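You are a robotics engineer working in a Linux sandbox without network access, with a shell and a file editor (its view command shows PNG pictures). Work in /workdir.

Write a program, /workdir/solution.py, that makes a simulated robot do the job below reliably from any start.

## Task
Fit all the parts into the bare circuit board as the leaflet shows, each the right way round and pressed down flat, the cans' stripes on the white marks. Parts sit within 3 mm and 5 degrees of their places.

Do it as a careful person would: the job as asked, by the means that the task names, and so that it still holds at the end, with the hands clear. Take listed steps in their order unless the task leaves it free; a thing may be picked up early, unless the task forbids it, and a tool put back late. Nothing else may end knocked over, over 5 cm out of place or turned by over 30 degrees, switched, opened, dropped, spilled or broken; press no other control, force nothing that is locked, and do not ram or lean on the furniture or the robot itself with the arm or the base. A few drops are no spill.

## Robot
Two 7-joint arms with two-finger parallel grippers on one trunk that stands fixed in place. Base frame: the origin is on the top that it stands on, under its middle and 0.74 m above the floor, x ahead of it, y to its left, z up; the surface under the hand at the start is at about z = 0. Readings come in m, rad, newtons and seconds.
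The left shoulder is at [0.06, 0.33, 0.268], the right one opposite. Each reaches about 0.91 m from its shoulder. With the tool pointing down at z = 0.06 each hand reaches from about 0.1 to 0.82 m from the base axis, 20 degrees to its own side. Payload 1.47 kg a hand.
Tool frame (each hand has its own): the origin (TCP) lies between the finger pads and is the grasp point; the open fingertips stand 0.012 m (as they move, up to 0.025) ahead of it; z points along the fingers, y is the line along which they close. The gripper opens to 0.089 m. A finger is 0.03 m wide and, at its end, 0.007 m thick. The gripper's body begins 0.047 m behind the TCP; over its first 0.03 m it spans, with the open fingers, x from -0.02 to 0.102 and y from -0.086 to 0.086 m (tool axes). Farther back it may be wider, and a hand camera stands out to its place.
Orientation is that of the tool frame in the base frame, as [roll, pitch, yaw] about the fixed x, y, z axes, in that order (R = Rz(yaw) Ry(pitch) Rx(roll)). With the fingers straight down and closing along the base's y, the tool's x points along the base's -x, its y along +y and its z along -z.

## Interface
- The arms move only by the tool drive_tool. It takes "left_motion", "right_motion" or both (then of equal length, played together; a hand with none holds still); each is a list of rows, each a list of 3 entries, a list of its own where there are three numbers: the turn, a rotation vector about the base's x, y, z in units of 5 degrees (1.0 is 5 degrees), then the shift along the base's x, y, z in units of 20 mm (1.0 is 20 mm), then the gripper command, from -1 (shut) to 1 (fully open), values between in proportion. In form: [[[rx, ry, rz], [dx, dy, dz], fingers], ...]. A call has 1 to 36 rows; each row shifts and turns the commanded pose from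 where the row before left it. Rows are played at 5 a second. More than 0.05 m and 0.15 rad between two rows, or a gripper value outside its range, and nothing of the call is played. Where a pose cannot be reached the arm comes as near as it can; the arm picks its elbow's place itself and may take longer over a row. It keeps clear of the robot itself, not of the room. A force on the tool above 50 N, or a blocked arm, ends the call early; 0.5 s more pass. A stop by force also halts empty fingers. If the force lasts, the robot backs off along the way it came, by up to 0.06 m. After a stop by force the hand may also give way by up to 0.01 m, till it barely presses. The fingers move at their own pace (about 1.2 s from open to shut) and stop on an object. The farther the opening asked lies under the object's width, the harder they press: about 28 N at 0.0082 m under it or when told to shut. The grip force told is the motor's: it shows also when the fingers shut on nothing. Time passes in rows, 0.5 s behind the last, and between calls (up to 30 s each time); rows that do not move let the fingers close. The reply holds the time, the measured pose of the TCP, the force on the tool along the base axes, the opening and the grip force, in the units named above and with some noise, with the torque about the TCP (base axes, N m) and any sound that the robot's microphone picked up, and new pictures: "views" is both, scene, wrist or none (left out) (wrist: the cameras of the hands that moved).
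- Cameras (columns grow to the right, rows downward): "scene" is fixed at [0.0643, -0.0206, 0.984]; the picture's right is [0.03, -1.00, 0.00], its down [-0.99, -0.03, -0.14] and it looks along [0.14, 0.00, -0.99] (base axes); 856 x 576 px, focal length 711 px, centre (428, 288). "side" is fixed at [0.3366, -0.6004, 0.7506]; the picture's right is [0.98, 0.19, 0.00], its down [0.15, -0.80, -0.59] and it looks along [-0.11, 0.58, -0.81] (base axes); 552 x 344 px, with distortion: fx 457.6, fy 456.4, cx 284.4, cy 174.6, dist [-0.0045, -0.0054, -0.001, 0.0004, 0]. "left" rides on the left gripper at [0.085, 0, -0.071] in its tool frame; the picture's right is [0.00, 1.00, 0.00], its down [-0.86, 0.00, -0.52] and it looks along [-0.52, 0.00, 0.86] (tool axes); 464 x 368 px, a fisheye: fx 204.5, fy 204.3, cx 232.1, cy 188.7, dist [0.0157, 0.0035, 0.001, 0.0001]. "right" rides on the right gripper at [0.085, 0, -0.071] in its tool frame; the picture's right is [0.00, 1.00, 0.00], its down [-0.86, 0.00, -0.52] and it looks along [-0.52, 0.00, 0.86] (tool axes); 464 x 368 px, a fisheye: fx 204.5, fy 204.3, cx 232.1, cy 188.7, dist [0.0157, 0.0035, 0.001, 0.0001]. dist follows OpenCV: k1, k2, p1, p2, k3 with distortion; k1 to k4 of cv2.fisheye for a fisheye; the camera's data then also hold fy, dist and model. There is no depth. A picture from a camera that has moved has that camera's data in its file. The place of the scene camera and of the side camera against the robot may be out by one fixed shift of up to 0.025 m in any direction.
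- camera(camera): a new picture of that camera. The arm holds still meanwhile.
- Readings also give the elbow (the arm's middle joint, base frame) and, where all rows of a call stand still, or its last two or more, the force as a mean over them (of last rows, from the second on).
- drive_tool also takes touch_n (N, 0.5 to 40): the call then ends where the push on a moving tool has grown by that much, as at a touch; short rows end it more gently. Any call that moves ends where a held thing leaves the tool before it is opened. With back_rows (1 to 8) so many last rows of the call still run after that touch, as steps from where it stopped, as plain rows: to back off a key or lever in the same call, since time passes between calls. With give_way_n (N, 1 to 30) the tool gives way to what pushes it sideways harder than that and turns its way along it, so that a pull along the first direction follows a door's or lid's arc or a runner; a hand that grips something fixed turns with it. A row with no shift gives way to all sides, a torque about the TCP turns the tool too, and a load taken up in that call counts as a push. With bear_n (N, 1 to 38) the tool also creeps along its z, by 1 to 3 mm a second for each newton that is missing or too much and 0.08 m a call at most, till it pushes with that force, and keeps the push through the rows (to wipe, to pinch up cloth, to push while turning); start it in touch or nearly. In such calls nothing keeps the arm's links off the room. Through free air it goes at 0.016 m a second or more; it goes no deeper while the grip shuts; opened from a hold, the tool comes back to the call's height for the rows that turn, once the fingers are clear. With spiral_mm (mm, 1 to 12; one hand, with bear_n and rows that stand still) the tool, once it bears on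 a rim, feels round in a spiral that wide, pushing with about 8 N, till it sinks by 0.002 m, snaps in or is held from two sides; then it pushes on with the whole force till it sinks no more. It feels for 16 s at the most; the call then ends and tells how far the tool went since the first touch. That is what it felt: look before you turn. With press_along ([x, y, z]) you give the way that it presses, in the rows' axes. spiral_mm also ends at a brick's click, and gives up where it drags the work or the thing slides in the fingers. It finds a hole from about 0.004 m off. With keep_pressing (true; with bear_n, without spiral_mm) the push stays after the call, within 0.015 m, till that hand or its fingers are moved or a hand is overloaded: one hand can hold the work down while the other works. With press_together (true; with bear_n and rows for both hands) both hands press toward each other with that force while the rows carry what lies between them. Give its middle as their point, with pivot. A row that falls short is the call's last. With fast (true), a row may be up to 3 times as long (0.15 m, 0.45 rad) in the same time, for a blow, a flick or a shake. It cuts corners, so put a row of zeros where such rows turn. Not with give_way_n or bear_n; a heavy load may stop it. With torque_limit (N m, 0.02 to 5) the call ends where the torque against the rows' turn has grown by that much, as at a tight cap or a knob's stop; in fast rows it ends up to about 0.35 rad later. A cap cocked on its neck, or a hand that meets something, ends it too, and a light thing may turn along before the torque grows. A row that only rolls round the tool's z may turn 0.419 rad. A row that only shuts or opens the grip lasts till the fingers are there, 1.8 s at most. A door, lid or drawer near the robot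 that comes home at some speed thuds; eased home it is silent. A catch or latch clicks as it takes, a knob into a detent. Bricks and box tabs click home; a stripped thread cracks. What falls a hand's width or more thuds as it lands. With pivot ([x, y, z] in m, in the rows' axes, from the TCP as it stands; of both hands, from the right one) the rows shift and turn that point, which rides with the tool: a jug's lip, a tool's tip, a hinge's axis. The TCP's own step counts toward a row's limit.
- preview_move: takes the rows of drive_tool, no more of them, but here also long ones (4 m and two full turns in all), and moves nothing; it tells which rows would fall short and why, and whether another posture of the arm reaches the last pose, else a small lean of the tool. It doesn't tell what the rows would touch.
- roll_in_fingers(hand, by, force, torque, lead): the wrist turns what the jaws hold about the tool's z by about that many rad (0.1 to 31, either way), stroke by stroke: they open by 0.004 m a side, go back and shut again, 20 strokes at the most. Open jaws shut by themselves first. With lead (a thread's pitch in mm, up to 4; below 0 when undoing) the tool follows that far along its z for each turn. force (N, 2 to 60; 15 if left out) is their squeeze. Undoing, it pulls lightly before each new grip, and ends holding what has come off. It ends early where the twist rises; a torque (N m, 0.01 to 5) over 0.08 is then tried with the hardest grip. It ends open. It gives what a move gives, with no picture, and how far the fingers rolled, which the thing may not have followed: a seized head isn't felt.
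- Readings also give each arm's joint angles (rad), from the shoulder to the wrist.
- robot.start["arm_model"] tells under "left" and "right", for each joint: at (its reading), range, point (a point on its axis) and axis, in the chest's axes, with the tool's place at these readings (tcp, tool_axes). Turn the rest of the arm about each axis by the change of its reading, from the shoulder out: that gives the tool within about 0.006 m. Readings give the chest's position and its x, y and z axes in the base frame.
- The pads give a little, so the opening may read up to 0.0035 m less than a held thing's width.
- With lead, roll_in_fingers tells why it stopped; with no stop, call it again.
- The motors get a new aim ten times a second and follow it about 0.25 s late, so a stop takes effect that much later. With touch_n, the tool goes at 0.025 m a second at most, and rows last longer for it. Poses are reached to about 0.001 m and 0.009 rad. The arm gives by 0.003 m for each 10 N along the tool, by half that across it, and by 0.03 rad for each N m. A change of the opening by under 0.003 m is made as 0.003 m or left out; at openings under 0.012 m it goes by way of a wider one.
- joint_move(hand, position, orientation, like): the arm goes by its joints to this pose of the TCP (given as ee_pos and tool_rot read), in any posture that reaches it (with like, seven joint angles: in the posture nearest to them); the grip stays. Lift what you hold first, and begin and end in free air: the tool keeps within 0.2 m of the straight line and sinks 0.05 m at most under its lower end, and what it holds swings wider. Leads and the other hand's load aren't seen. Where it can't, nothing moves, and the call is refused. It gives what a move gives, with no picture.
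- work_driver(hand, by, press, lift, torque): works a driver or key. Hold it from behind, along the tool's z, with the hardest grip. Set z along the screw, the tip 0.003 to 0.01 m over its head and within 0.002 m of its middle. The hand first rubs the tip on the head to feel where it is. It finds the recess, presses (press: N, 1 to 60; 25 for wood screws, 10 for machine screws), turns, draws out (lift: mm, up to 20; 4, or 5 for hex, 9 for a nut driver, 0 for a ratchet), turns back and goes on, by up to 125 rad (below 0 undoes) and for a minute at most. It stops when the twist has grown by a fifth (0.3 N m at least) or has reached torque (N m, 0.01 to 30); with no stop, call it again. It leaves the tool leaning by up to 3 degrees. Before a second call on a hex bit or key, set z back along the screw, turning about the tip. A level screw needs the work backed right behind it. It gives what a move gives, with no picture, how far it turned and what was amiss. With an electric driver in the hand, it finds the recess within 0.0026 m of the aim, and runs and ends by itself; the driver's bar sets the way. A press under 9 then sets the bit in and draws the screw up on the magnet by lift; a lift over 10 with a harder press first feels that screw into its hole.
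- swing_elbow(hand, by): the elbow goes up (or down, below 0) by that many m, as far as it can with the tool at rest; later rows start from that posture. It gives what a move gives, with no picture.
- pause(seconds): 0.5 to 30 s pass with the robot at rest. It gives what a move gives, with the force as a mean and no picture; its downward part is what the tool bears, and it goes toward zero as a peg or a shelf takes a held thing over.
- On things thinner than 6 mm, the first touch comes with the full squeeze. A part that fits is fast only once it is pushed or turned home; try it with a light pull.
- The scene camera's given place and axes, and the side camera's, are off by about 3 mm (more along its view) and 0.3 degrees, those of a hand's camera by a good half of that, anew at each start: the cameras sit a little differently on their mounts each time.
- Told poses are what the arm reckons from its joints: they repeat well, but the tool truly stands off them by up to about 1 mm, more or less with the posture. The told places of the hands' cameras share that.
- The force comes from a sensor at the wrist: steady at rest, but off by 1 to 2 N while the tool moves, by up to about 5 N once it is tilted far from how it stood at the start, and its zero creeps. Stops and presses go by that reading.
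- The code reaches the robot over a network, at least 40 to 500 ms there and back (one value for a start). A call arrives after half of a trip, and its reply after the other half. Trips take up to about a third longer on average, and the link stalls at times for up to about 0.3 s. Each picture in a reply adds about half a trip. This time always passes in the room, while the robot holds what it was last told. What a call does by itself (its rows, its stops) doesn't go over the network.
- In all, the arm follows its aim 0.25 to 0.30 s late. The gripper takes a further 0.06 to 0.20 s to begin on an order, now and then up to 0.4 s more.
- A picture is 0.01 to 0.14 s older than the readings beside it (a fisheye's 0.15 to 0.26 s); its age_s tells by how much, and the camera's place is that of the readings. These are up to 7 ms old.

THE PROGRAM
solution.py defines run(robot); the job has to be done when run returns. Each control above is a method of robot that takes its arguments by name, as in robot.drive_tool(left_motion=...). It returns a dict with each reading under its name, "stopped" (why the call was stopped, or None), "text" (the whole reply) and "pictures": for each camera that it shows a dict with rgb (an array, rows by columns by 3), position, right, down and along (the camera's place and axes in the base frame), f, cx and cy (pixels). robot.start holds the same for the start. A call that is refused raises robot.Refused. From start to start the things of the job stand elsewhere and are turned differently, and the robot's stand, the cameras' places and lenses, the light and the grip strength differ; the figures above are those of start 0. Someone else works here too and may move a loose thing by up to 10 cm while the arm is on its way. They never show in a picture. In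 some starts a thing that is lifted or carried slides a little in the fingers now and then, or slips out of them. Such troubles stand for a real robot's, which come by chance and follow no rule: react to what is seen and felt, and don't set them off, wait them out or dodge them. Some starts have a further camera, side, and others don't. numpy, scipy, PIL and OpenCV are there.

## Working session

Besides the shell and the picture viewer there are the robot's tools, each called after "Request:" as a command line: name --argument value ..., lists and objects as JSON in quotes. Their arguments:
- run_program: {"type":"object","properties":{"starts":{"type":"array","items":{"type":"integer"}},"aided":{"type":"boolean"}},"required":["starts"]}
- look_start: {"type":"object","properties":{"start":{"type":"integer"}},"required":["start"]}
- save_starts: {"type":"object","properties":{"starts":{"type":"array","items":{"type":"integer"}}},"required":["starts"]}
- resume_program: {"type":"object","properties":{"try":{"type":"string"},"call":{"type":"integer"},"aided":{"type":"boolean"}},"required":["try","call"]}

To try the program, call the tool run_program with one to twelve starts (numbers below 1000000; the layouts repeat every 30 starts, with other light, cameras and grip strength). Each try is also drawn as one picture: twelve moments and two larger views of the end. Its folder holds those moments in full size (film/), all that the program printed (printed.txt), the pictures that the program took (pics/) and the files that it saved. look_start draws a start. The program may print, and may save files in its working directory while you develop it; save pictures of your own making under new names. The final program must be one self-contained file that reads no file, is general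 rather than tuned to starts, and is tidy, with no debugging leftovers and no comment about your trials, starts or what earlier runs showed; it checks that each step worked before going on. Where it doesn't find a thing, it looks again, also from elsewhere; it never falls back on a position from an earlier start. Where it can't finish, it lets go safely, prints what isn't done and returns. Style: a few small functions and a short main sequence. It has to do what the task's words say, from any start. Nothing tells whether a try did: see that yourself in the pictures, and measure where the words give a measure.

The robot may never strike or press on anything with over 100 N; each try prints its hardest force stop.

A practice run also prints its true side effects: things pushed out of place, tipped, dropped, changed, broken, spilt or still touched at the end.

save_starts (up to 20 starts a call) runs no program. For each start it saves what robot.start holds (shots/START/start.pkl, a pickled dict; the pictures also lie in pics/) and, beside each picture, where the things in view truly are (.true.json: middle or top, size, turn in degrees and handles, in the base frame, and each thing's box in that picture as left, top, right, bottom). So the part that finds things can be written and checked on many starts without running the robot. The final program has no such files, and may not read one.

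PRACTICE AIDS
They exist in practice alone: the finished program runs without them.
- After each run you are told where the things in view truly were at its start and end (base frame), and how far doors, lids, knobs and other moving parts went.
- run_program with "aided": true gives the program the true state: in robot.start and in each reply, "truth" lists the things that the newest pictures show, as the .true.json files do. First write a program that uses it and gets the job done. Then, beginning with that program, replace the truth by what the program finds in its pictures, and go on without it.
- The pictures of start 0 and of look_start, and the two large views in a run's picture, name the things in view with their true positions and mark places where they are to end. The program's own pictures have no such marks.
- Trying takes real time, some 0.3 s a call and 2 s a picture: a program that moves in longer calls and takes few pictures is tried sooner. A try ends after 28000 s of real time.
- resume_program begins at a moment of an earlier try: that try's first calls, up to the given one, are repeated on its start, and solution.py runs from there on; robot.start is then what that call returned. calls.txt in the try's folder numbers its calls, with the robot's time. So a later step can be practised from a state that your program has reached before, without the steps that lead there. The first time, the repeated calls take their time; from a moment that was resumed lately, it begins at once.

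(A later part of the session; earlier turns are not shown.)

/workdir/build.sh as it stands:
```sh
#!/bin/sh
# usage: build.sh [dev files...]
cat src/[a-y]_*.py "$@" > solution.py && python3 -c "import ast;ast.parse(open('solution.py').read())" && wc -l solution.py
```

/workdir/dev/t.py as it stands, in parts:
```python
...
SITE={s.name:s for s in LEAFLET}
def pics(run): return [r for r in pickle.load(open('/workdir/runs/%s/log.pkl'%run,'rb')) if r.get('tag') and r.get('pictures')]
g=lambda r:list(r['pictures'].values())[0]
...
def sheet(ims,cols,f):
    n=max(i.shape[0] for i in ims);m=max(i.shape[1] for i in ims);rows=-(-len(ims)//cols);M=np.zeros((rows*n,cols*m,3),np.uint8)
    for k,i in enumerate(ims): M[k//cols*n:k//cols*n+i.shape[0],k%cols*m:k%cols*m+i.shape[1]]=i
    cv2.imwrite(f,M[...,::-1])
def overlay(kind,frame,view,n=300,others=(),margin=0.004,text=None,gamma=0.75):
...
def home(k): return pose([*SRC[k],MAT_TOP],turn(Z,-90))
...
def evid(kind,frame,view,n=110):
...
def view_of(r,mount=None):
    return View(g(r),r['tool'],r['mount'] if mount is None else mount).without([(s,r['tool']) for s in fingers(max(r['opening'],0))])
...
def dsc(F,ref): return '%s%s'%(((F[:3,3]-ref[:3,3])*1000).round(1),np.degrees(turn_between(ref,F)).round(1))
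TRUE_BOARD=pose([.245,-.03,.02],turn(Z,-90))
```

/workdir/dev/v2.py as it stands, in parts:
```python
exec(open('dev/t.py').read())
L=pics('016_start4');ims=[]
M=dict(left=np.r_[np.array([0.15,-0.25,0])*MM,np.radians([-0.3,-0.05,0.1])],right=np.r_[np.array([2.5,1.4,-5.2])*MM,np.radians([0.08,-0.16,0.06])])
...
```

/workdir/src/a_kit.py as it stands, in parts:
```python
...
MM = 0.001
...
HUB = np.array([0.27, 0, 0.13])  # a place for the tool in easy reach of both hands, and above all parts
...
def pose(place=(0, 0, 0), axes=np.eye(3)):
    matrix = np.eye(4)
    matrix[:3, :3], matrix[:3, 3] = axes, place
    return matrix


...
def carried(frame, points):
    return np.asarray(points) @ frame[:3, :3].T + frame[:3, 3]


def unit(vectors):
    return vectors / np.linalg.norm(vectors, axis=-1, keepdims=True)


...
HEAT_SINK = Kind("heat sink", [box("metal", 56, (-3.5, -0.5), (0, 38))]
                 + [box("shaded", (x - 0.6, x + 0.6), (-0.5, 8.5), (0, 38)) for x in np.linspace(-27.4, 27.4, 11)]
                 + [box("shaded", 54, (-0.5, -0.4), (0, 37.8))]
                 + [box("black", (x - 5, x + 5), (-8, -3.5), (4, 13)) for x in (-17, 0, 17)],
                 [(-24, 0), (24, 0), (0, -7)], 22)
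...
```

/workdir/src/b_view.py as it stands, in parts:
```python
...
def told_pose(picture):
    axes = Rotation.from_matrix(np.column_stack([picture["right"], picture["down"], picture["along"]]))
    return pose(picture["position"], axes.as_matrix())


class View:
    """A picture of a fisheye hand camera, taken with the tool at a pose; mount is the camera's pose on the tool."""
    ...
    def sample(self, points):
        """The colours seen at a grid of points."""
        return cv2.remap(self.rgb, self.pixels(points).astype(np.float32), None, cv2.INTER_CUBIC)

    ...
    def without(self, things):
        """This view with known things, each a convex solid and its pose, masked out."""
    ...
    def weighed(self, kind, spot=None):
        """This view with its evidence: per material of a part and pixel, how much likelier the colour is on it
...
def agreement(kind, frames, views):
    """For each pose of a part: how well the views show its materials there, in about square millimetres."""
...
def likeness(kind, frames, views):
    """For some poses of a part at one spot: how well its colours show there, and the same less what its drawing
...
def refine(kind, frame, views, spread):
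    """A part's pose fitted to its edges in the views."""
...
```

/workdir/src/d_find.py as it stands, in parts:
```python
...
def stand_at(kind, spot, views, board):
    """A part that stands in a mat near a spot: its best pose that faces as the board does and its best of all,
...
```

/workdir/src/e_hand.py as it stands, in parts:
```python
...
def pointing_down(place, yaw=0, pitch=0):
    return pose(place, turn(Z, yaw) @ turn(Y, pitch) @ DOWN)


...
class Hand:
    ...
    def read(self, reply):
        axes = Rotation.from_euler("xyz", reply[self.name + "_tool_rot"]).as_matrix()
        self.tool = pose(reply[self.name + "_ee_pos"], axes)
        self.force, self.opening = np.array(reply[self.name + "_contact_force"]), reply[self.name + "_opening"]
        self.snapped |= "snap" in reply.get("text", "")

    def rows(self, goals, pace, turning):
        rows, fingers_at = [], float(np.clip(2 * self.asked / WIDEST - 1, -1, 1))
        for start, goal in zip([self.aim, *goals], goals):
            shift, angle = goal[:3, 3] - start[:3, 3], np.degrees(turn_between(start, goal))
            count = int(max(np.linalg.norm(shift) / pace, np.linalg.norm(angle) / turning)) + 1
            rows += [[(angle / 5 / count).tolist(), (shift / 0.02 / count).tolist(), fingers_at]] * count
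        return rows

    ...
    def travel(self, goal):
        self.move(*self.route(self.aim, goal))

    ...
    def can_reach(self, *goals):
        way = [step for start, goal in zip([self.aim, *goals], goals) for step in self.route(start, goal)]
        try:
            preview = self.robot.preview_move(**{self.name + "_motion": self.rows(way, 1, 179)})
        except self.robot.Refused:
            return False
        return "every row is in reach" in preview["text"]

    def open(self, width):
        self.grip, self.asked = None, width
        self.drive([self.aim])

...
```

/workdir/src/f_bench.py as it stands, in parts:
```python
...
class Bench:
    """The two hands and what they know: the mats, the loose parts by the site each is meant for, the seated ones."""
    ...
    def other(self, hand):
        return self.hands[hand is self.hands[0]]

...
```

Request:
run_program --starts '[7]' --aided true

```text
start 7: the program ran to its end; ended at 144 s after 248 calls; force stops 0; side effects: none; picture: runs/021_start7/film.png
truly, at the start (base frame, m): round buzzer middle [0.198, 0.163, 0.016], turned -90.0 degrees; blue relay middle [0.198, -0.223, 0.019], turned -90.0 degrees; green terminal connector middle [0.198, 0.287, 0.02], turned -90.0 degrees; small transformer middle [0.198, 0.225, 0.02], turned -90.0 degrees; red film capacitor middle [0.198, -0.285, 0.021], turned -90.0 degrees; red film capacitor middle [0.198, -0.347, 0.021], turned -90.0 degrees; orange blade fuse middle [0.26, 0.287, 0.017], turned -90.0 degrees; orange blade fuse middle [0.26, 0.225, 0.017], turned -90.0 degrees; black can capacitor middle [0.322, 0.287, 0.024], turned -90.0 degrees; black can capacitor middle [0.322, 0.225, 0.024], turned -90.0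 degrees; black can capacitor middle [0.26, 0.163, 0.024], turned -90.0 degrees; green control card middle [0.259, -0.223, 0.025], turned -90.0 degrees; heat sink middle [0.323, -0.232, 0.03], turned -90.0 degrees; heat sink middle [0.323, -0.338, 0.03], turned -90.0 degrees; copper ring inductor middle [0.26, -0.291, 0.03], turned -90.0 degrees; brown can capacitor middle [0.26, -0.347, 0.031], turned -90.0 degrees
truly, at the end (base frame, m): round buzzer middle [0.198, 0.163, 0.016], turned -90.0 degrees; blue relay middle [0.198, -0.223, 0.019], turned -90.0 degrees; green terminal connector middle [0.198, 0.287, 0.02], turned -90.0 degrees; small transformer middle [0.198, 0.225, 0.02], turned -90.0 degrees; red film capacitor middle [0.198, -0.285, 0.021], turned -90.0 degrees; red film capacitor middle [0.198, -0.347, 0.021], turned -90.0 degrees; orange blade fuse middle [0.26, 0.287, 0.017], turned -90.0 degrees; orange blade fuse middle [0.26, 0.225, 0.017], turned -90.0 degrees; black can capacitor middle [0.322, 0.287, 0.024], turned -90.0 degrees; black can capacitor middle [0.322, 0.225, 0.024], turned -90.0 degrees; black can capacitor middle [0.26, 0.163, 0.024], turned -90.0 degrees; green control card middle [0.259, -0.223, 0.025], turned -90.0 degrees; heat sink middle [0.323, -0.232, 0.03], turned -90.0 degrees; heat sink middle [0.323, -0.338, 0.03], turned -90.0 degrees; copper ring inductor middle [0.26, -0.291, 0.03], turned -90.0 degrees; brown can capacitor middle [0.26, -0.347, 0.031], turned -90.0 degrees
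right (0.33, 0.55, 0.3) [ 0.17 -0.59 -0.66] -> [-0.21 -0.48 -0.38  2.26 -0.18  1.35 -2.78] [-0.0349, -0.329, 0.55] [0.4 0.8 0.3] 
      xx.x xx.x .... xxxx xxxx
right (0.4, 0.58, 0.3) [-0.16 -0.21 -0.43] -> [-0.16 -0.21 -0.43  2.04 -0.09  1.3  -2.82] [0.0419, -0.3491, 0.5651] [0.1 0.5 0.1] 
      xx.x xx.x .... xxxx xxxx
right (0.25, 0.62, 0.3) [-0.36 -0.53 -0.5 ] -> [-0.53 -0.49 -0.36  2.26 -0.17  1.34 -2.91] [-0.0299, -0.2982, 0.5499] [1.  0.4 0.4] 
      xxxx xxxx .... xxxx xxxx
right (0.1, 0.66, 0.3) [-0.79 -0.59 -0.51] -> [-0.92 -0.56 -0.41  2.3  -0.22  1.37 -2.8 ] [-0.0271, -0.2519, 0.542] [0.7 0.7 0.7] 
      xxxx xxxx x... xxxx xxxx
right (0.45, 0.5, 0.4) [-0.42 -0.15  0.01] -> [-0.42 -0.15  0.01  1.72 -0.    1.58 -3.03] [0.066, -0.332, 0.5662] [-0.7 -0.3  0.2] 
      xxxx xx.x .... xxxx xxxx
left (0.33, 0.55, 0.3) [ 0.54 -0.82 -0.86] -> [-0.14 -0.5  -0.44  2.26 -0.21  1.35 -2.75] [-0.041, 0.3381, 0.548] [ 0.1 -0.3 -0.2] 
      xx.x xx.x .... xxxx xxxx
left (0.4, 0.58, 0.3) [-0.07 -0.22 -0.5 ] -> [-0.07 -0.22 -0.5   2.04 -0.11  1.3  -2.81] [0.0382, 0.354, 0.5641] [ 0.  -0.3 -0.6] 
      xx.x xx.x .... xxxx xxxx
left (0.25, 0.62, 0.3) [-0.28 -0.55 -0.55] -> [-0.47 -0.5  -0.42  2.26 -0.2   1.35 -2.89] [-0.038, 0.3039, 0.5481] [ 0.7 -0.3  0.2] 
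      xxxx xx.x .... xxxx xxxx
left (0.1, 0.66, 0.3) [-0.73 -0.61 -0.55] -> [-1.23 -0.51 -0.17  2.3  -0.09  1.34 -2.93] [0.019, 0.2411, 0.549] [ 0.9 -0.9 -0.3] 
      xxxx xxxx x... xxxx xxxx
left (0.45, 0.5, 0.4) [-0.72 -0.15  0.27] -> [-0.72 -0.15  0.27  1.71  0.04  1.59 -3.07] [0.0731, 0.3219, 0.5651] [-0.6  0.6  0.3] 
      xxxx xxxx .... xxxx xxxx
```

```bash
cd /workdir && cat > dev/z2.py <<'E'
def run(robot):
    b=Bench(robot);np.set_printoptions(precision=2,suppress=True,linewidth=200)
    def J(h): return np.array(robot.pause(seconds=0.5)[h.name+'_joint angles'])
    for w in b.hands[::-1]:
        o=b.other(w);s=o.side
        o.travel(o.rest);w.travel(pointing_down(HUB))
        for like in ([.5,-.8,-.85,2.2,-.6,1.5,-2.6],[1.,-1.1,-1.2,2.2,-1,1.7,-2.4],[1.5,-1.3,-1.5,2.2,-1.2,1.7,-2.4])[::s]:
            try: r=robot.joint_move(hand=o.name,position=o.rest[:3,3].tolist(),orientation=Rotation.from_matrix(o.rest[:3,:3]).as_euler('xyz').tolist(),like=like)
            except robot.Refused as e: print('refused',e);continue
            o.read(r);o.aim=o.tool
            print(o.name,J(o),r[o.name+'_elbow'],(o.tool-o.rest)[:3,3]*1000,r['time'],r['stopped'])
            out=[]
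            for px,py in((.198,.285),(.198,.347),(.18,.347),(.18,.30),(.17,.25),(.15,.22),(.13,.17),(.22,.40)):
                out.append(''.join('.x'[not w.can_reach(pointing_down([px,py*s,.045],a*w.side))] for a in(0,90,180,270)))
            print('     ',*out)
        print(robot.preview_move(**{w.name+'_motion':w.rows([pointing_down([.15,.22*s,.045],0)],1,179)})['text'][:200])
        w.travel(w.rest)
        o.travel(pointing_down(HUB));print('hub',J(o));o.travel(pointing_down([.2,-.287*s,.05],180*s));print('far',J(o));o.travel(o.rest);print('rest',J(o))
E
./build.sh dev/z2.py
```

```text
1034 solution.py
```

Request:
run_program --starts '[7]'

```text
start 7: the program ran to its end; ended at 152 s after 228 calls; force stops 0; side effects: none; picture: runs/022_start7/film.png
truly, at the start (base frame, m): round buzzer middle [0.198, 0.163, 0.016], turned -90.0 degrees; blue relay middle [0.198, -0.223, 0.019], turned -90.0 degrees; green terminal connector middle [0.198, 0.287, 0.02], turned -90.0 degrees; small transformer middle [0.198, 0.225, 0.02], turned -90.0 degrees; red film capacitor middle [0.198, -0.285, 0.021], turned -90.0 degrees; red film capacitor middle [0.198, -0.347, 0.021], turned -90.0 degrees; orange blade fuse middle [0.26, 0.287, 0.017], turned -90.0 degrees; orange blade fuse middle [0.26, 0.225, 0.017], turned -90.0 degrees; black can capacitor middle [0.322, 0.287, 0.024], turned -90.0 degrees; black can capacitor middle [0.322, 0.225, 0.024], turned -90.0 degrees; black can capacitor middle [0.26, 0.163, 0.024], turned -90.0 degrees; green control card middle [0.259, -0.223, 0.025], turned -90.0 degrees; heat sink middle [0.323, -0.232, 0.03], turned -90.0 degrees; heat sink middle [0.323, -0.338, 0.03], turned -90.0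 degrees; copper ring inductor middle [0.26, -0.291, 0.03], turned -90.0 degrees; brown can capacitor middle [0.26, -0.347, 0.031], turned -90.0 degrees
truly, at the end (base frame, m): round buzzer middle [0.198, 0.163, 0.016], turned -90.0 degrees; blue relay middle [0.198, -0.223, 0.019], turned -90.0 degrees; green terminal connector middle [0.198, 0.287, 0.02], turned -90.0 degrees; small transformer middle [0.198, 0.225, 0.02], turned -90.0 degrees; red film capacitor middle [0.198, -0.285, 0.021], turned -90.0 degrees; red film capacitor middle [0.198, -0.347, 0.021], turned -90.0 degrees; orange blade fuse middle [0.26, 0.287, 0.017], turned -90.0 degrees; orange blade fuse middle [0.26, 0.225, 0.017], turned -90.0 degrees; black can capacitor middle [0.322, 0.287, 0.024], turned -90.0 degrees; black can capacitor middle [0.322, 0.225, 0.024], turned -90.0 degrees; black can capacitor middle [0.26, 0.163, 0.024], turned -90.0 degrees; green control card middle [0.259, -0.223, 0.025], turned -90.0 degrees; heat sink middle [0.323, -0.232, 0.03], turned -90.0 degrees; heat sink middle [0.323, -0.338, 0.03], turned -90.0 degrees; copper ring inductor middle [0.26, -0.291, 0.03], turned -90.0 degrees; brown can capacitor middle [0.26, -0.347, 0.031], turned -90.0 degrees
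right [ 0.87 -1.15 -0.91  2.18 -0.83  1.8  -2.13] [-0.071, -0.5519, 0.417] [ 0.5 -0.4 -0.1] 8.9 None
      xx.x xx.x xxxx xxxx .... .... .... xxxx
right [ 0.8  -1.07 -0.91  2.19 -0.78  1.73 -2.18] [-0.078, -0.5321, 0.4379] [ 0.3 -0.3  0. ] 20.7 None
      xx.x xx.x xxxx xxxx .... .... .... xxxx
right [ 0.4  -0.72 -0.79  2.23 -0.49  1.47 -2.48] [-0.0771, -0.4269, 0.514] [ 0.1  0.2 -0.1] 32.8 None
      xx.x xx.x xxxx xxxx x... x... .... xxxx
every row is in reach
hub [ 1.08 -0.12 -0.07  2.47 -0.01  0.78 -2.13]
far [ 1.2   0.77  0.2   1.47 -0.18  0.93  1.45]
rest [ 0.53 -0.81 -0.85  2.22 -0.58  1.53 -2.38]
left [ 0.4  -0.72 -0.79  2.23 -0.49  1.47 -2.47] [-0.078, 0.428, 0.513] [-0.4 -0.1  0.2] 84.5 None
      xx.x xx.x xxxx xxxx .... .... .... xxxx
left [ 0.79 -1.06 -0.91  2.19 -0.77  1.72 -2.19] [-0.0789, 0.5298, 0.439] [ 0.1 -0.1 -0.3] 96.3 None
      xx.x xx.x xxxx xxxx .... .... .... xxxx
left [ 0.87 -1.15 -0.91  2.18 -0.83  1.8  -2.13] [-0.0721, 0.5499, 0.418] [-0.3 -0.1 -0.1] 107.8 None
      xx.x xx.x xxxx xxxx .... .... .... xxxx
every row is in reach
hub [ 1.96 -0.2  -0.96  2.47 -0.22  0.8  -1.97]
far [ 1.64  0.79 -0.38  1.47  0.34  0.94  1.16]
rest [ 0.98 -1.27 -0.89  2.16 -0.91  1.92 -2.04]
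```

```bash
cd /workdir
cat > dev/v23.py <<'E'
exec(open('dev/t.py').read())
L=pics('020_start7');ims=[]
for r in [r for r in L if r['tag']==('Q2','take_standing')]:
    k='Q2';kind=HEAT_SINK;H=pose((r['board']-TRUE_BOARD)[:3,3])@home(k)
    v=view_of(r).without([(SITE[n].kind.hull,f) for n,f in r['loose'].items() if n!=k]).weighed(kind,carried(H,kind.middle))
    Fs=[refine(kind,pose([0,d*MM,0])@H,[v],(2,2,.01,.01,.01,.01)) for d in(0,-8,-5,-2.5,2.5,5)]
    print([dsc(F,H)[:14] for F in Fs],*likeness(kind,Fs,[v]))
    print(dsc(stand_at(kind,carried(H,kind.middle),[v],r['board'])[0][0],H),agreement(kind,np.array(Fs),[v]))
    ims.append(np.hstack([overlay(kind,H,v,440,gamma=.8)[::-1,::-1],evid(kind,H,v,220)]))
sheet(ims,2,'v/a.png')
E
python3 dev/v23.py; sed -n 526,533p runs/020_start2/calls.txt
```

```text
['[ 0.3  0.2 -0.', '[ 0.3 -7.2  0.', '[ 0.3 -5.   0.', '[ 0.3 -1.5  0.', '[ 0.3  2.4 -0.', '[ 0.3  5.5 -0.'] [0.8  0.82 0.83 0.84 0.7  0.54] [-3.02 -3.59 -3.29 -3.33 -3.48 -3.44]
[ 0.1 -6.2  0. ][0.  0.  0.1] [730.04 870.66 800.61 859.07 673.22 453.42]
['[ 0.2  0.3 -0.', '[ 0.1 -8.   0.', '[ 0.1 -5.   0.', '[ 0.1 -1.1  0.', '[ 0.1  2.2 -0.', '[ 0.2  5.7 -0.'] [0.81 0.83 0.84 0.85 0.72 0.55] [-3.15 -3.81 -3.48 -3.54 -3.75 -3.62]
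[-0. -4.  0.][0.  0.  0.1] [764.7  874.45 864.98 817.63 686.25 456.34]
526 812.6 s drive_tool
527 815.0 s drive_tool
528 816.2 s drive_tool
529 817.2 s drive_tool
530 819.8 s drive_tool
531 821.2 s drive_tool
532 822.4 s drive_tool
533 823.8 s drive_tool
```

View /workdir/v/a.png

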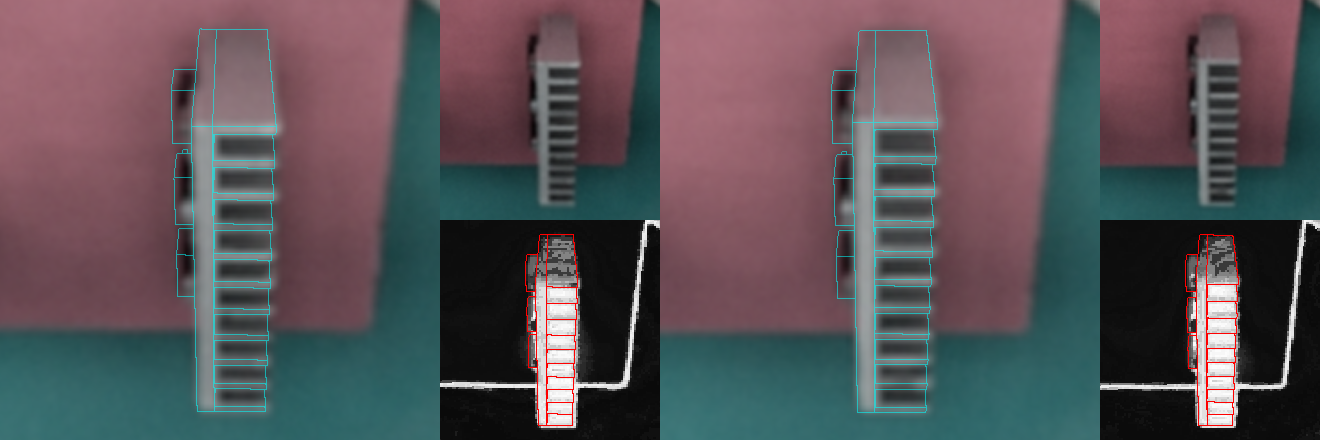

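```bash
cd /workdir && cat > solution.py <<'E'
def run(robot):
    print('\n'.join(l for l in robot.start['text'].split('\n') if not l.startswith(('right','chest','truth')))[:900])
E
```

```text
(no output)
```

Request:
resume_program --try "020_start2" --call 528

```text
start 2: the program ran to its end; ended at 816 s after 0 calls; force stops 0; side effects: tht choke is still touched; picture: runs/023_start2/film.png
truly, at the start (base frame, m): round buzzer middle [0.198, 0.163, 0.016], turned -90.0 degrees; blue relay middle [0.198, -0.223, 0.019], turned -90.0 degrees; green terminal connector middle [0.198, 0.287, 0.02], turned -90.0 degrees; small transformer middle [0.198, 0.225, 0.02], turned -90.0 degrees; red film capacitor middle [0.198, -0.285, 0.021], turned -90.0 degrees; red film capacitor middle [0.198, -0.347, 0.021], turned -90.0 degrees; orange blade fuse middle [0.26, 0.287, 0.017], turned -90.0 degrees; orange blade fuse middle [0.26, 0.225, 0.017], turned -90.0 degrees; black can capacitor middle [0.322, 0.287, 0.024], turned -90.0 degrees; black can capacitor middle [0.322, 0.225, 0.024], turned -90.0 degrees; black can capacitor middle [0.26, 0.163, 0.024], turned -90.0 degrees; green control card middle [0.259, -0.223, 0.025], turned -90.0 degrees; heat sink middle [0.323, -0.232, 0.03], turned -90.0 degrees; heat sink middle [0.323, -0.338, 0.03], turned -90.0 degrees; copper ring inductor middle [0.26, -0.291, 0.03], turned -90.0 degrees; brown can capacitor middle [0.26, -0.347, 0.031], turned -90.0 degrees
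truly, at the end (base frame, m): round buzzer middle [0.217, -0.004, 0.022], turned -90.0 degrees; blue relay middle [0.207, -0.112, 0.025], turned -90.0 degrees; green terminal connector middle [0.207, 0.054, 0.026], turned -90.0 degrees; small transformer middle [0.207, 0.021, 0.027], turned -90.0 degrees; red film capacitor middle [0.226, -0.076, 0.027], turned -90.0 degrees; red film capacitor middle [0.203, -0.076, 0.028], turned -90.0 degrees; orange blade fuse middle [0.253, 0.054, 0.031], turned -90.0 degrees; orange blade fuse middle [0.279, 0.054, 0.032], turned -90.0 degrees; black can capacitor middle [0.237, 0.022, 0.03], turned -90.0 degrees; black can capacitor middle [0.261, 0.022, 0.03], turned -90.0 degrees; black can capacitor middle [0.285, 0.022, 0.031], turned -90.0 degrees; green control card middle [0.202, -0.034, 0.031], turned -90.0 degrees; heat sink middle [0.289, -0.094, 0.036], turned -90.0 degrees; heat sink middle [0.29, -0.026, 0.037], turned -90.0 degrees; copper ring inductor middle [0.249, -0.114, 0.041], turned -90.0 degrees; brown can capacitor middle [0.255, -0.076, 0.037], turned -90.0 degrees
time: 816.2
left_ee_pos: [0.2496, -0.1143, 0.0772]
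left_tool_rot: [-3.136, 0.0, -0.004]
left_contact_force: [-1.6, 4.5, 11.1]
left_torque: [0.32, 0.17, 0.01]
left_opening: 0.0148
left_finger_force: 27.8
left_joint angles: [1.436, 0.279, -0.274, 2.171, 0.113, 0.709, 1.082]
left_elbow: [0.0909, 0.2039, 0.5361]
left joints allow a turn about the tool's z of: [4.363, -2.443]
```

```bash
cd /workdir; cat > dev/v24.py <<'E'
exec(open('dev/t.py').read())
L=pics('016_start4');print(sorted({str(r['tag']) for r in L}))
ims=[]
for k in('BZ','J1','K1','T2','F1'):
  for r in L:
    if r['tag'][0]==k:
        p=g(r);v=View(p,pose(),told_pose(p));kind=SITE[k].kind
        mid=carried(home(k),kind.middle);ahead=unit(mid-v.place);a=unit(np.cross(ahead,Z));b=np.cross(ahead,a)
        t=np.linspace(-1,1,240)*(kind.radius+.004);P=mid+np.dstack(np.meshgrid(t,t))@np.array([a,b])
        im=np.ascontiguousarray((255*(np.clip(v.sample(P),0,255)/255)**.6).astype(np.uint8));cv2.putText(im,str(r['tag']),(3,14),0,.45,(255,255,0),1);ims.append(im)
sheet(ims,6,'v/a.png')
E
python3 dev/v24.py
```

```text
["('BZ', -180)", "('BZ', -270)", "('BZ', -45)", "('BZ', -90)", "('BZ', 0)", "('C1', -180)", "('C1', -270)", "('C1', -45)", "('C1', -90)", "('C1', 0)", "('F1', -180)", "('F1', -270)", "('F1', -45)", "('F1', -90)", "('F1', 0)", "('K1', 0)", "('K1', 180)", "('K1', 270)", "('K1', 45)", "('K1', 90)", "('L1', 0)", "('L1', 180)", "('L1', 270)", "('L1', 45)", "('L1', 90)", "('Q1', 0)", "('Q1', 180)", "('Q1', 270)", "('Q1', 45)", "('Q1', 90)", "('T1', -180)", "('T1', -270)", "('T1', -45)", "('T1', -90)", "('T1', 0)", "('T2', -180)", "('T2', -270)", "('T2', -45)", "('T2', -90)", "('T2', 0)", "('U1', 0)", "('U1', 180)", "('U1', 270)", "('U1', 45)", "('U1', 90)", "('mid', -180)", "('mid', -270)", "('mid', -90)", "('mid', 0)", "('near', -180)", "('near', -270)",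 "('near', -90)", "('near', 0)", "('open', 0)", "('open', 0.016)", "('open', 0.056)", "('pre', -180)", "('pre', -270)", "('pre', -90)", "('pre', 0)", '(None, -90)', '(None, 0)']
```

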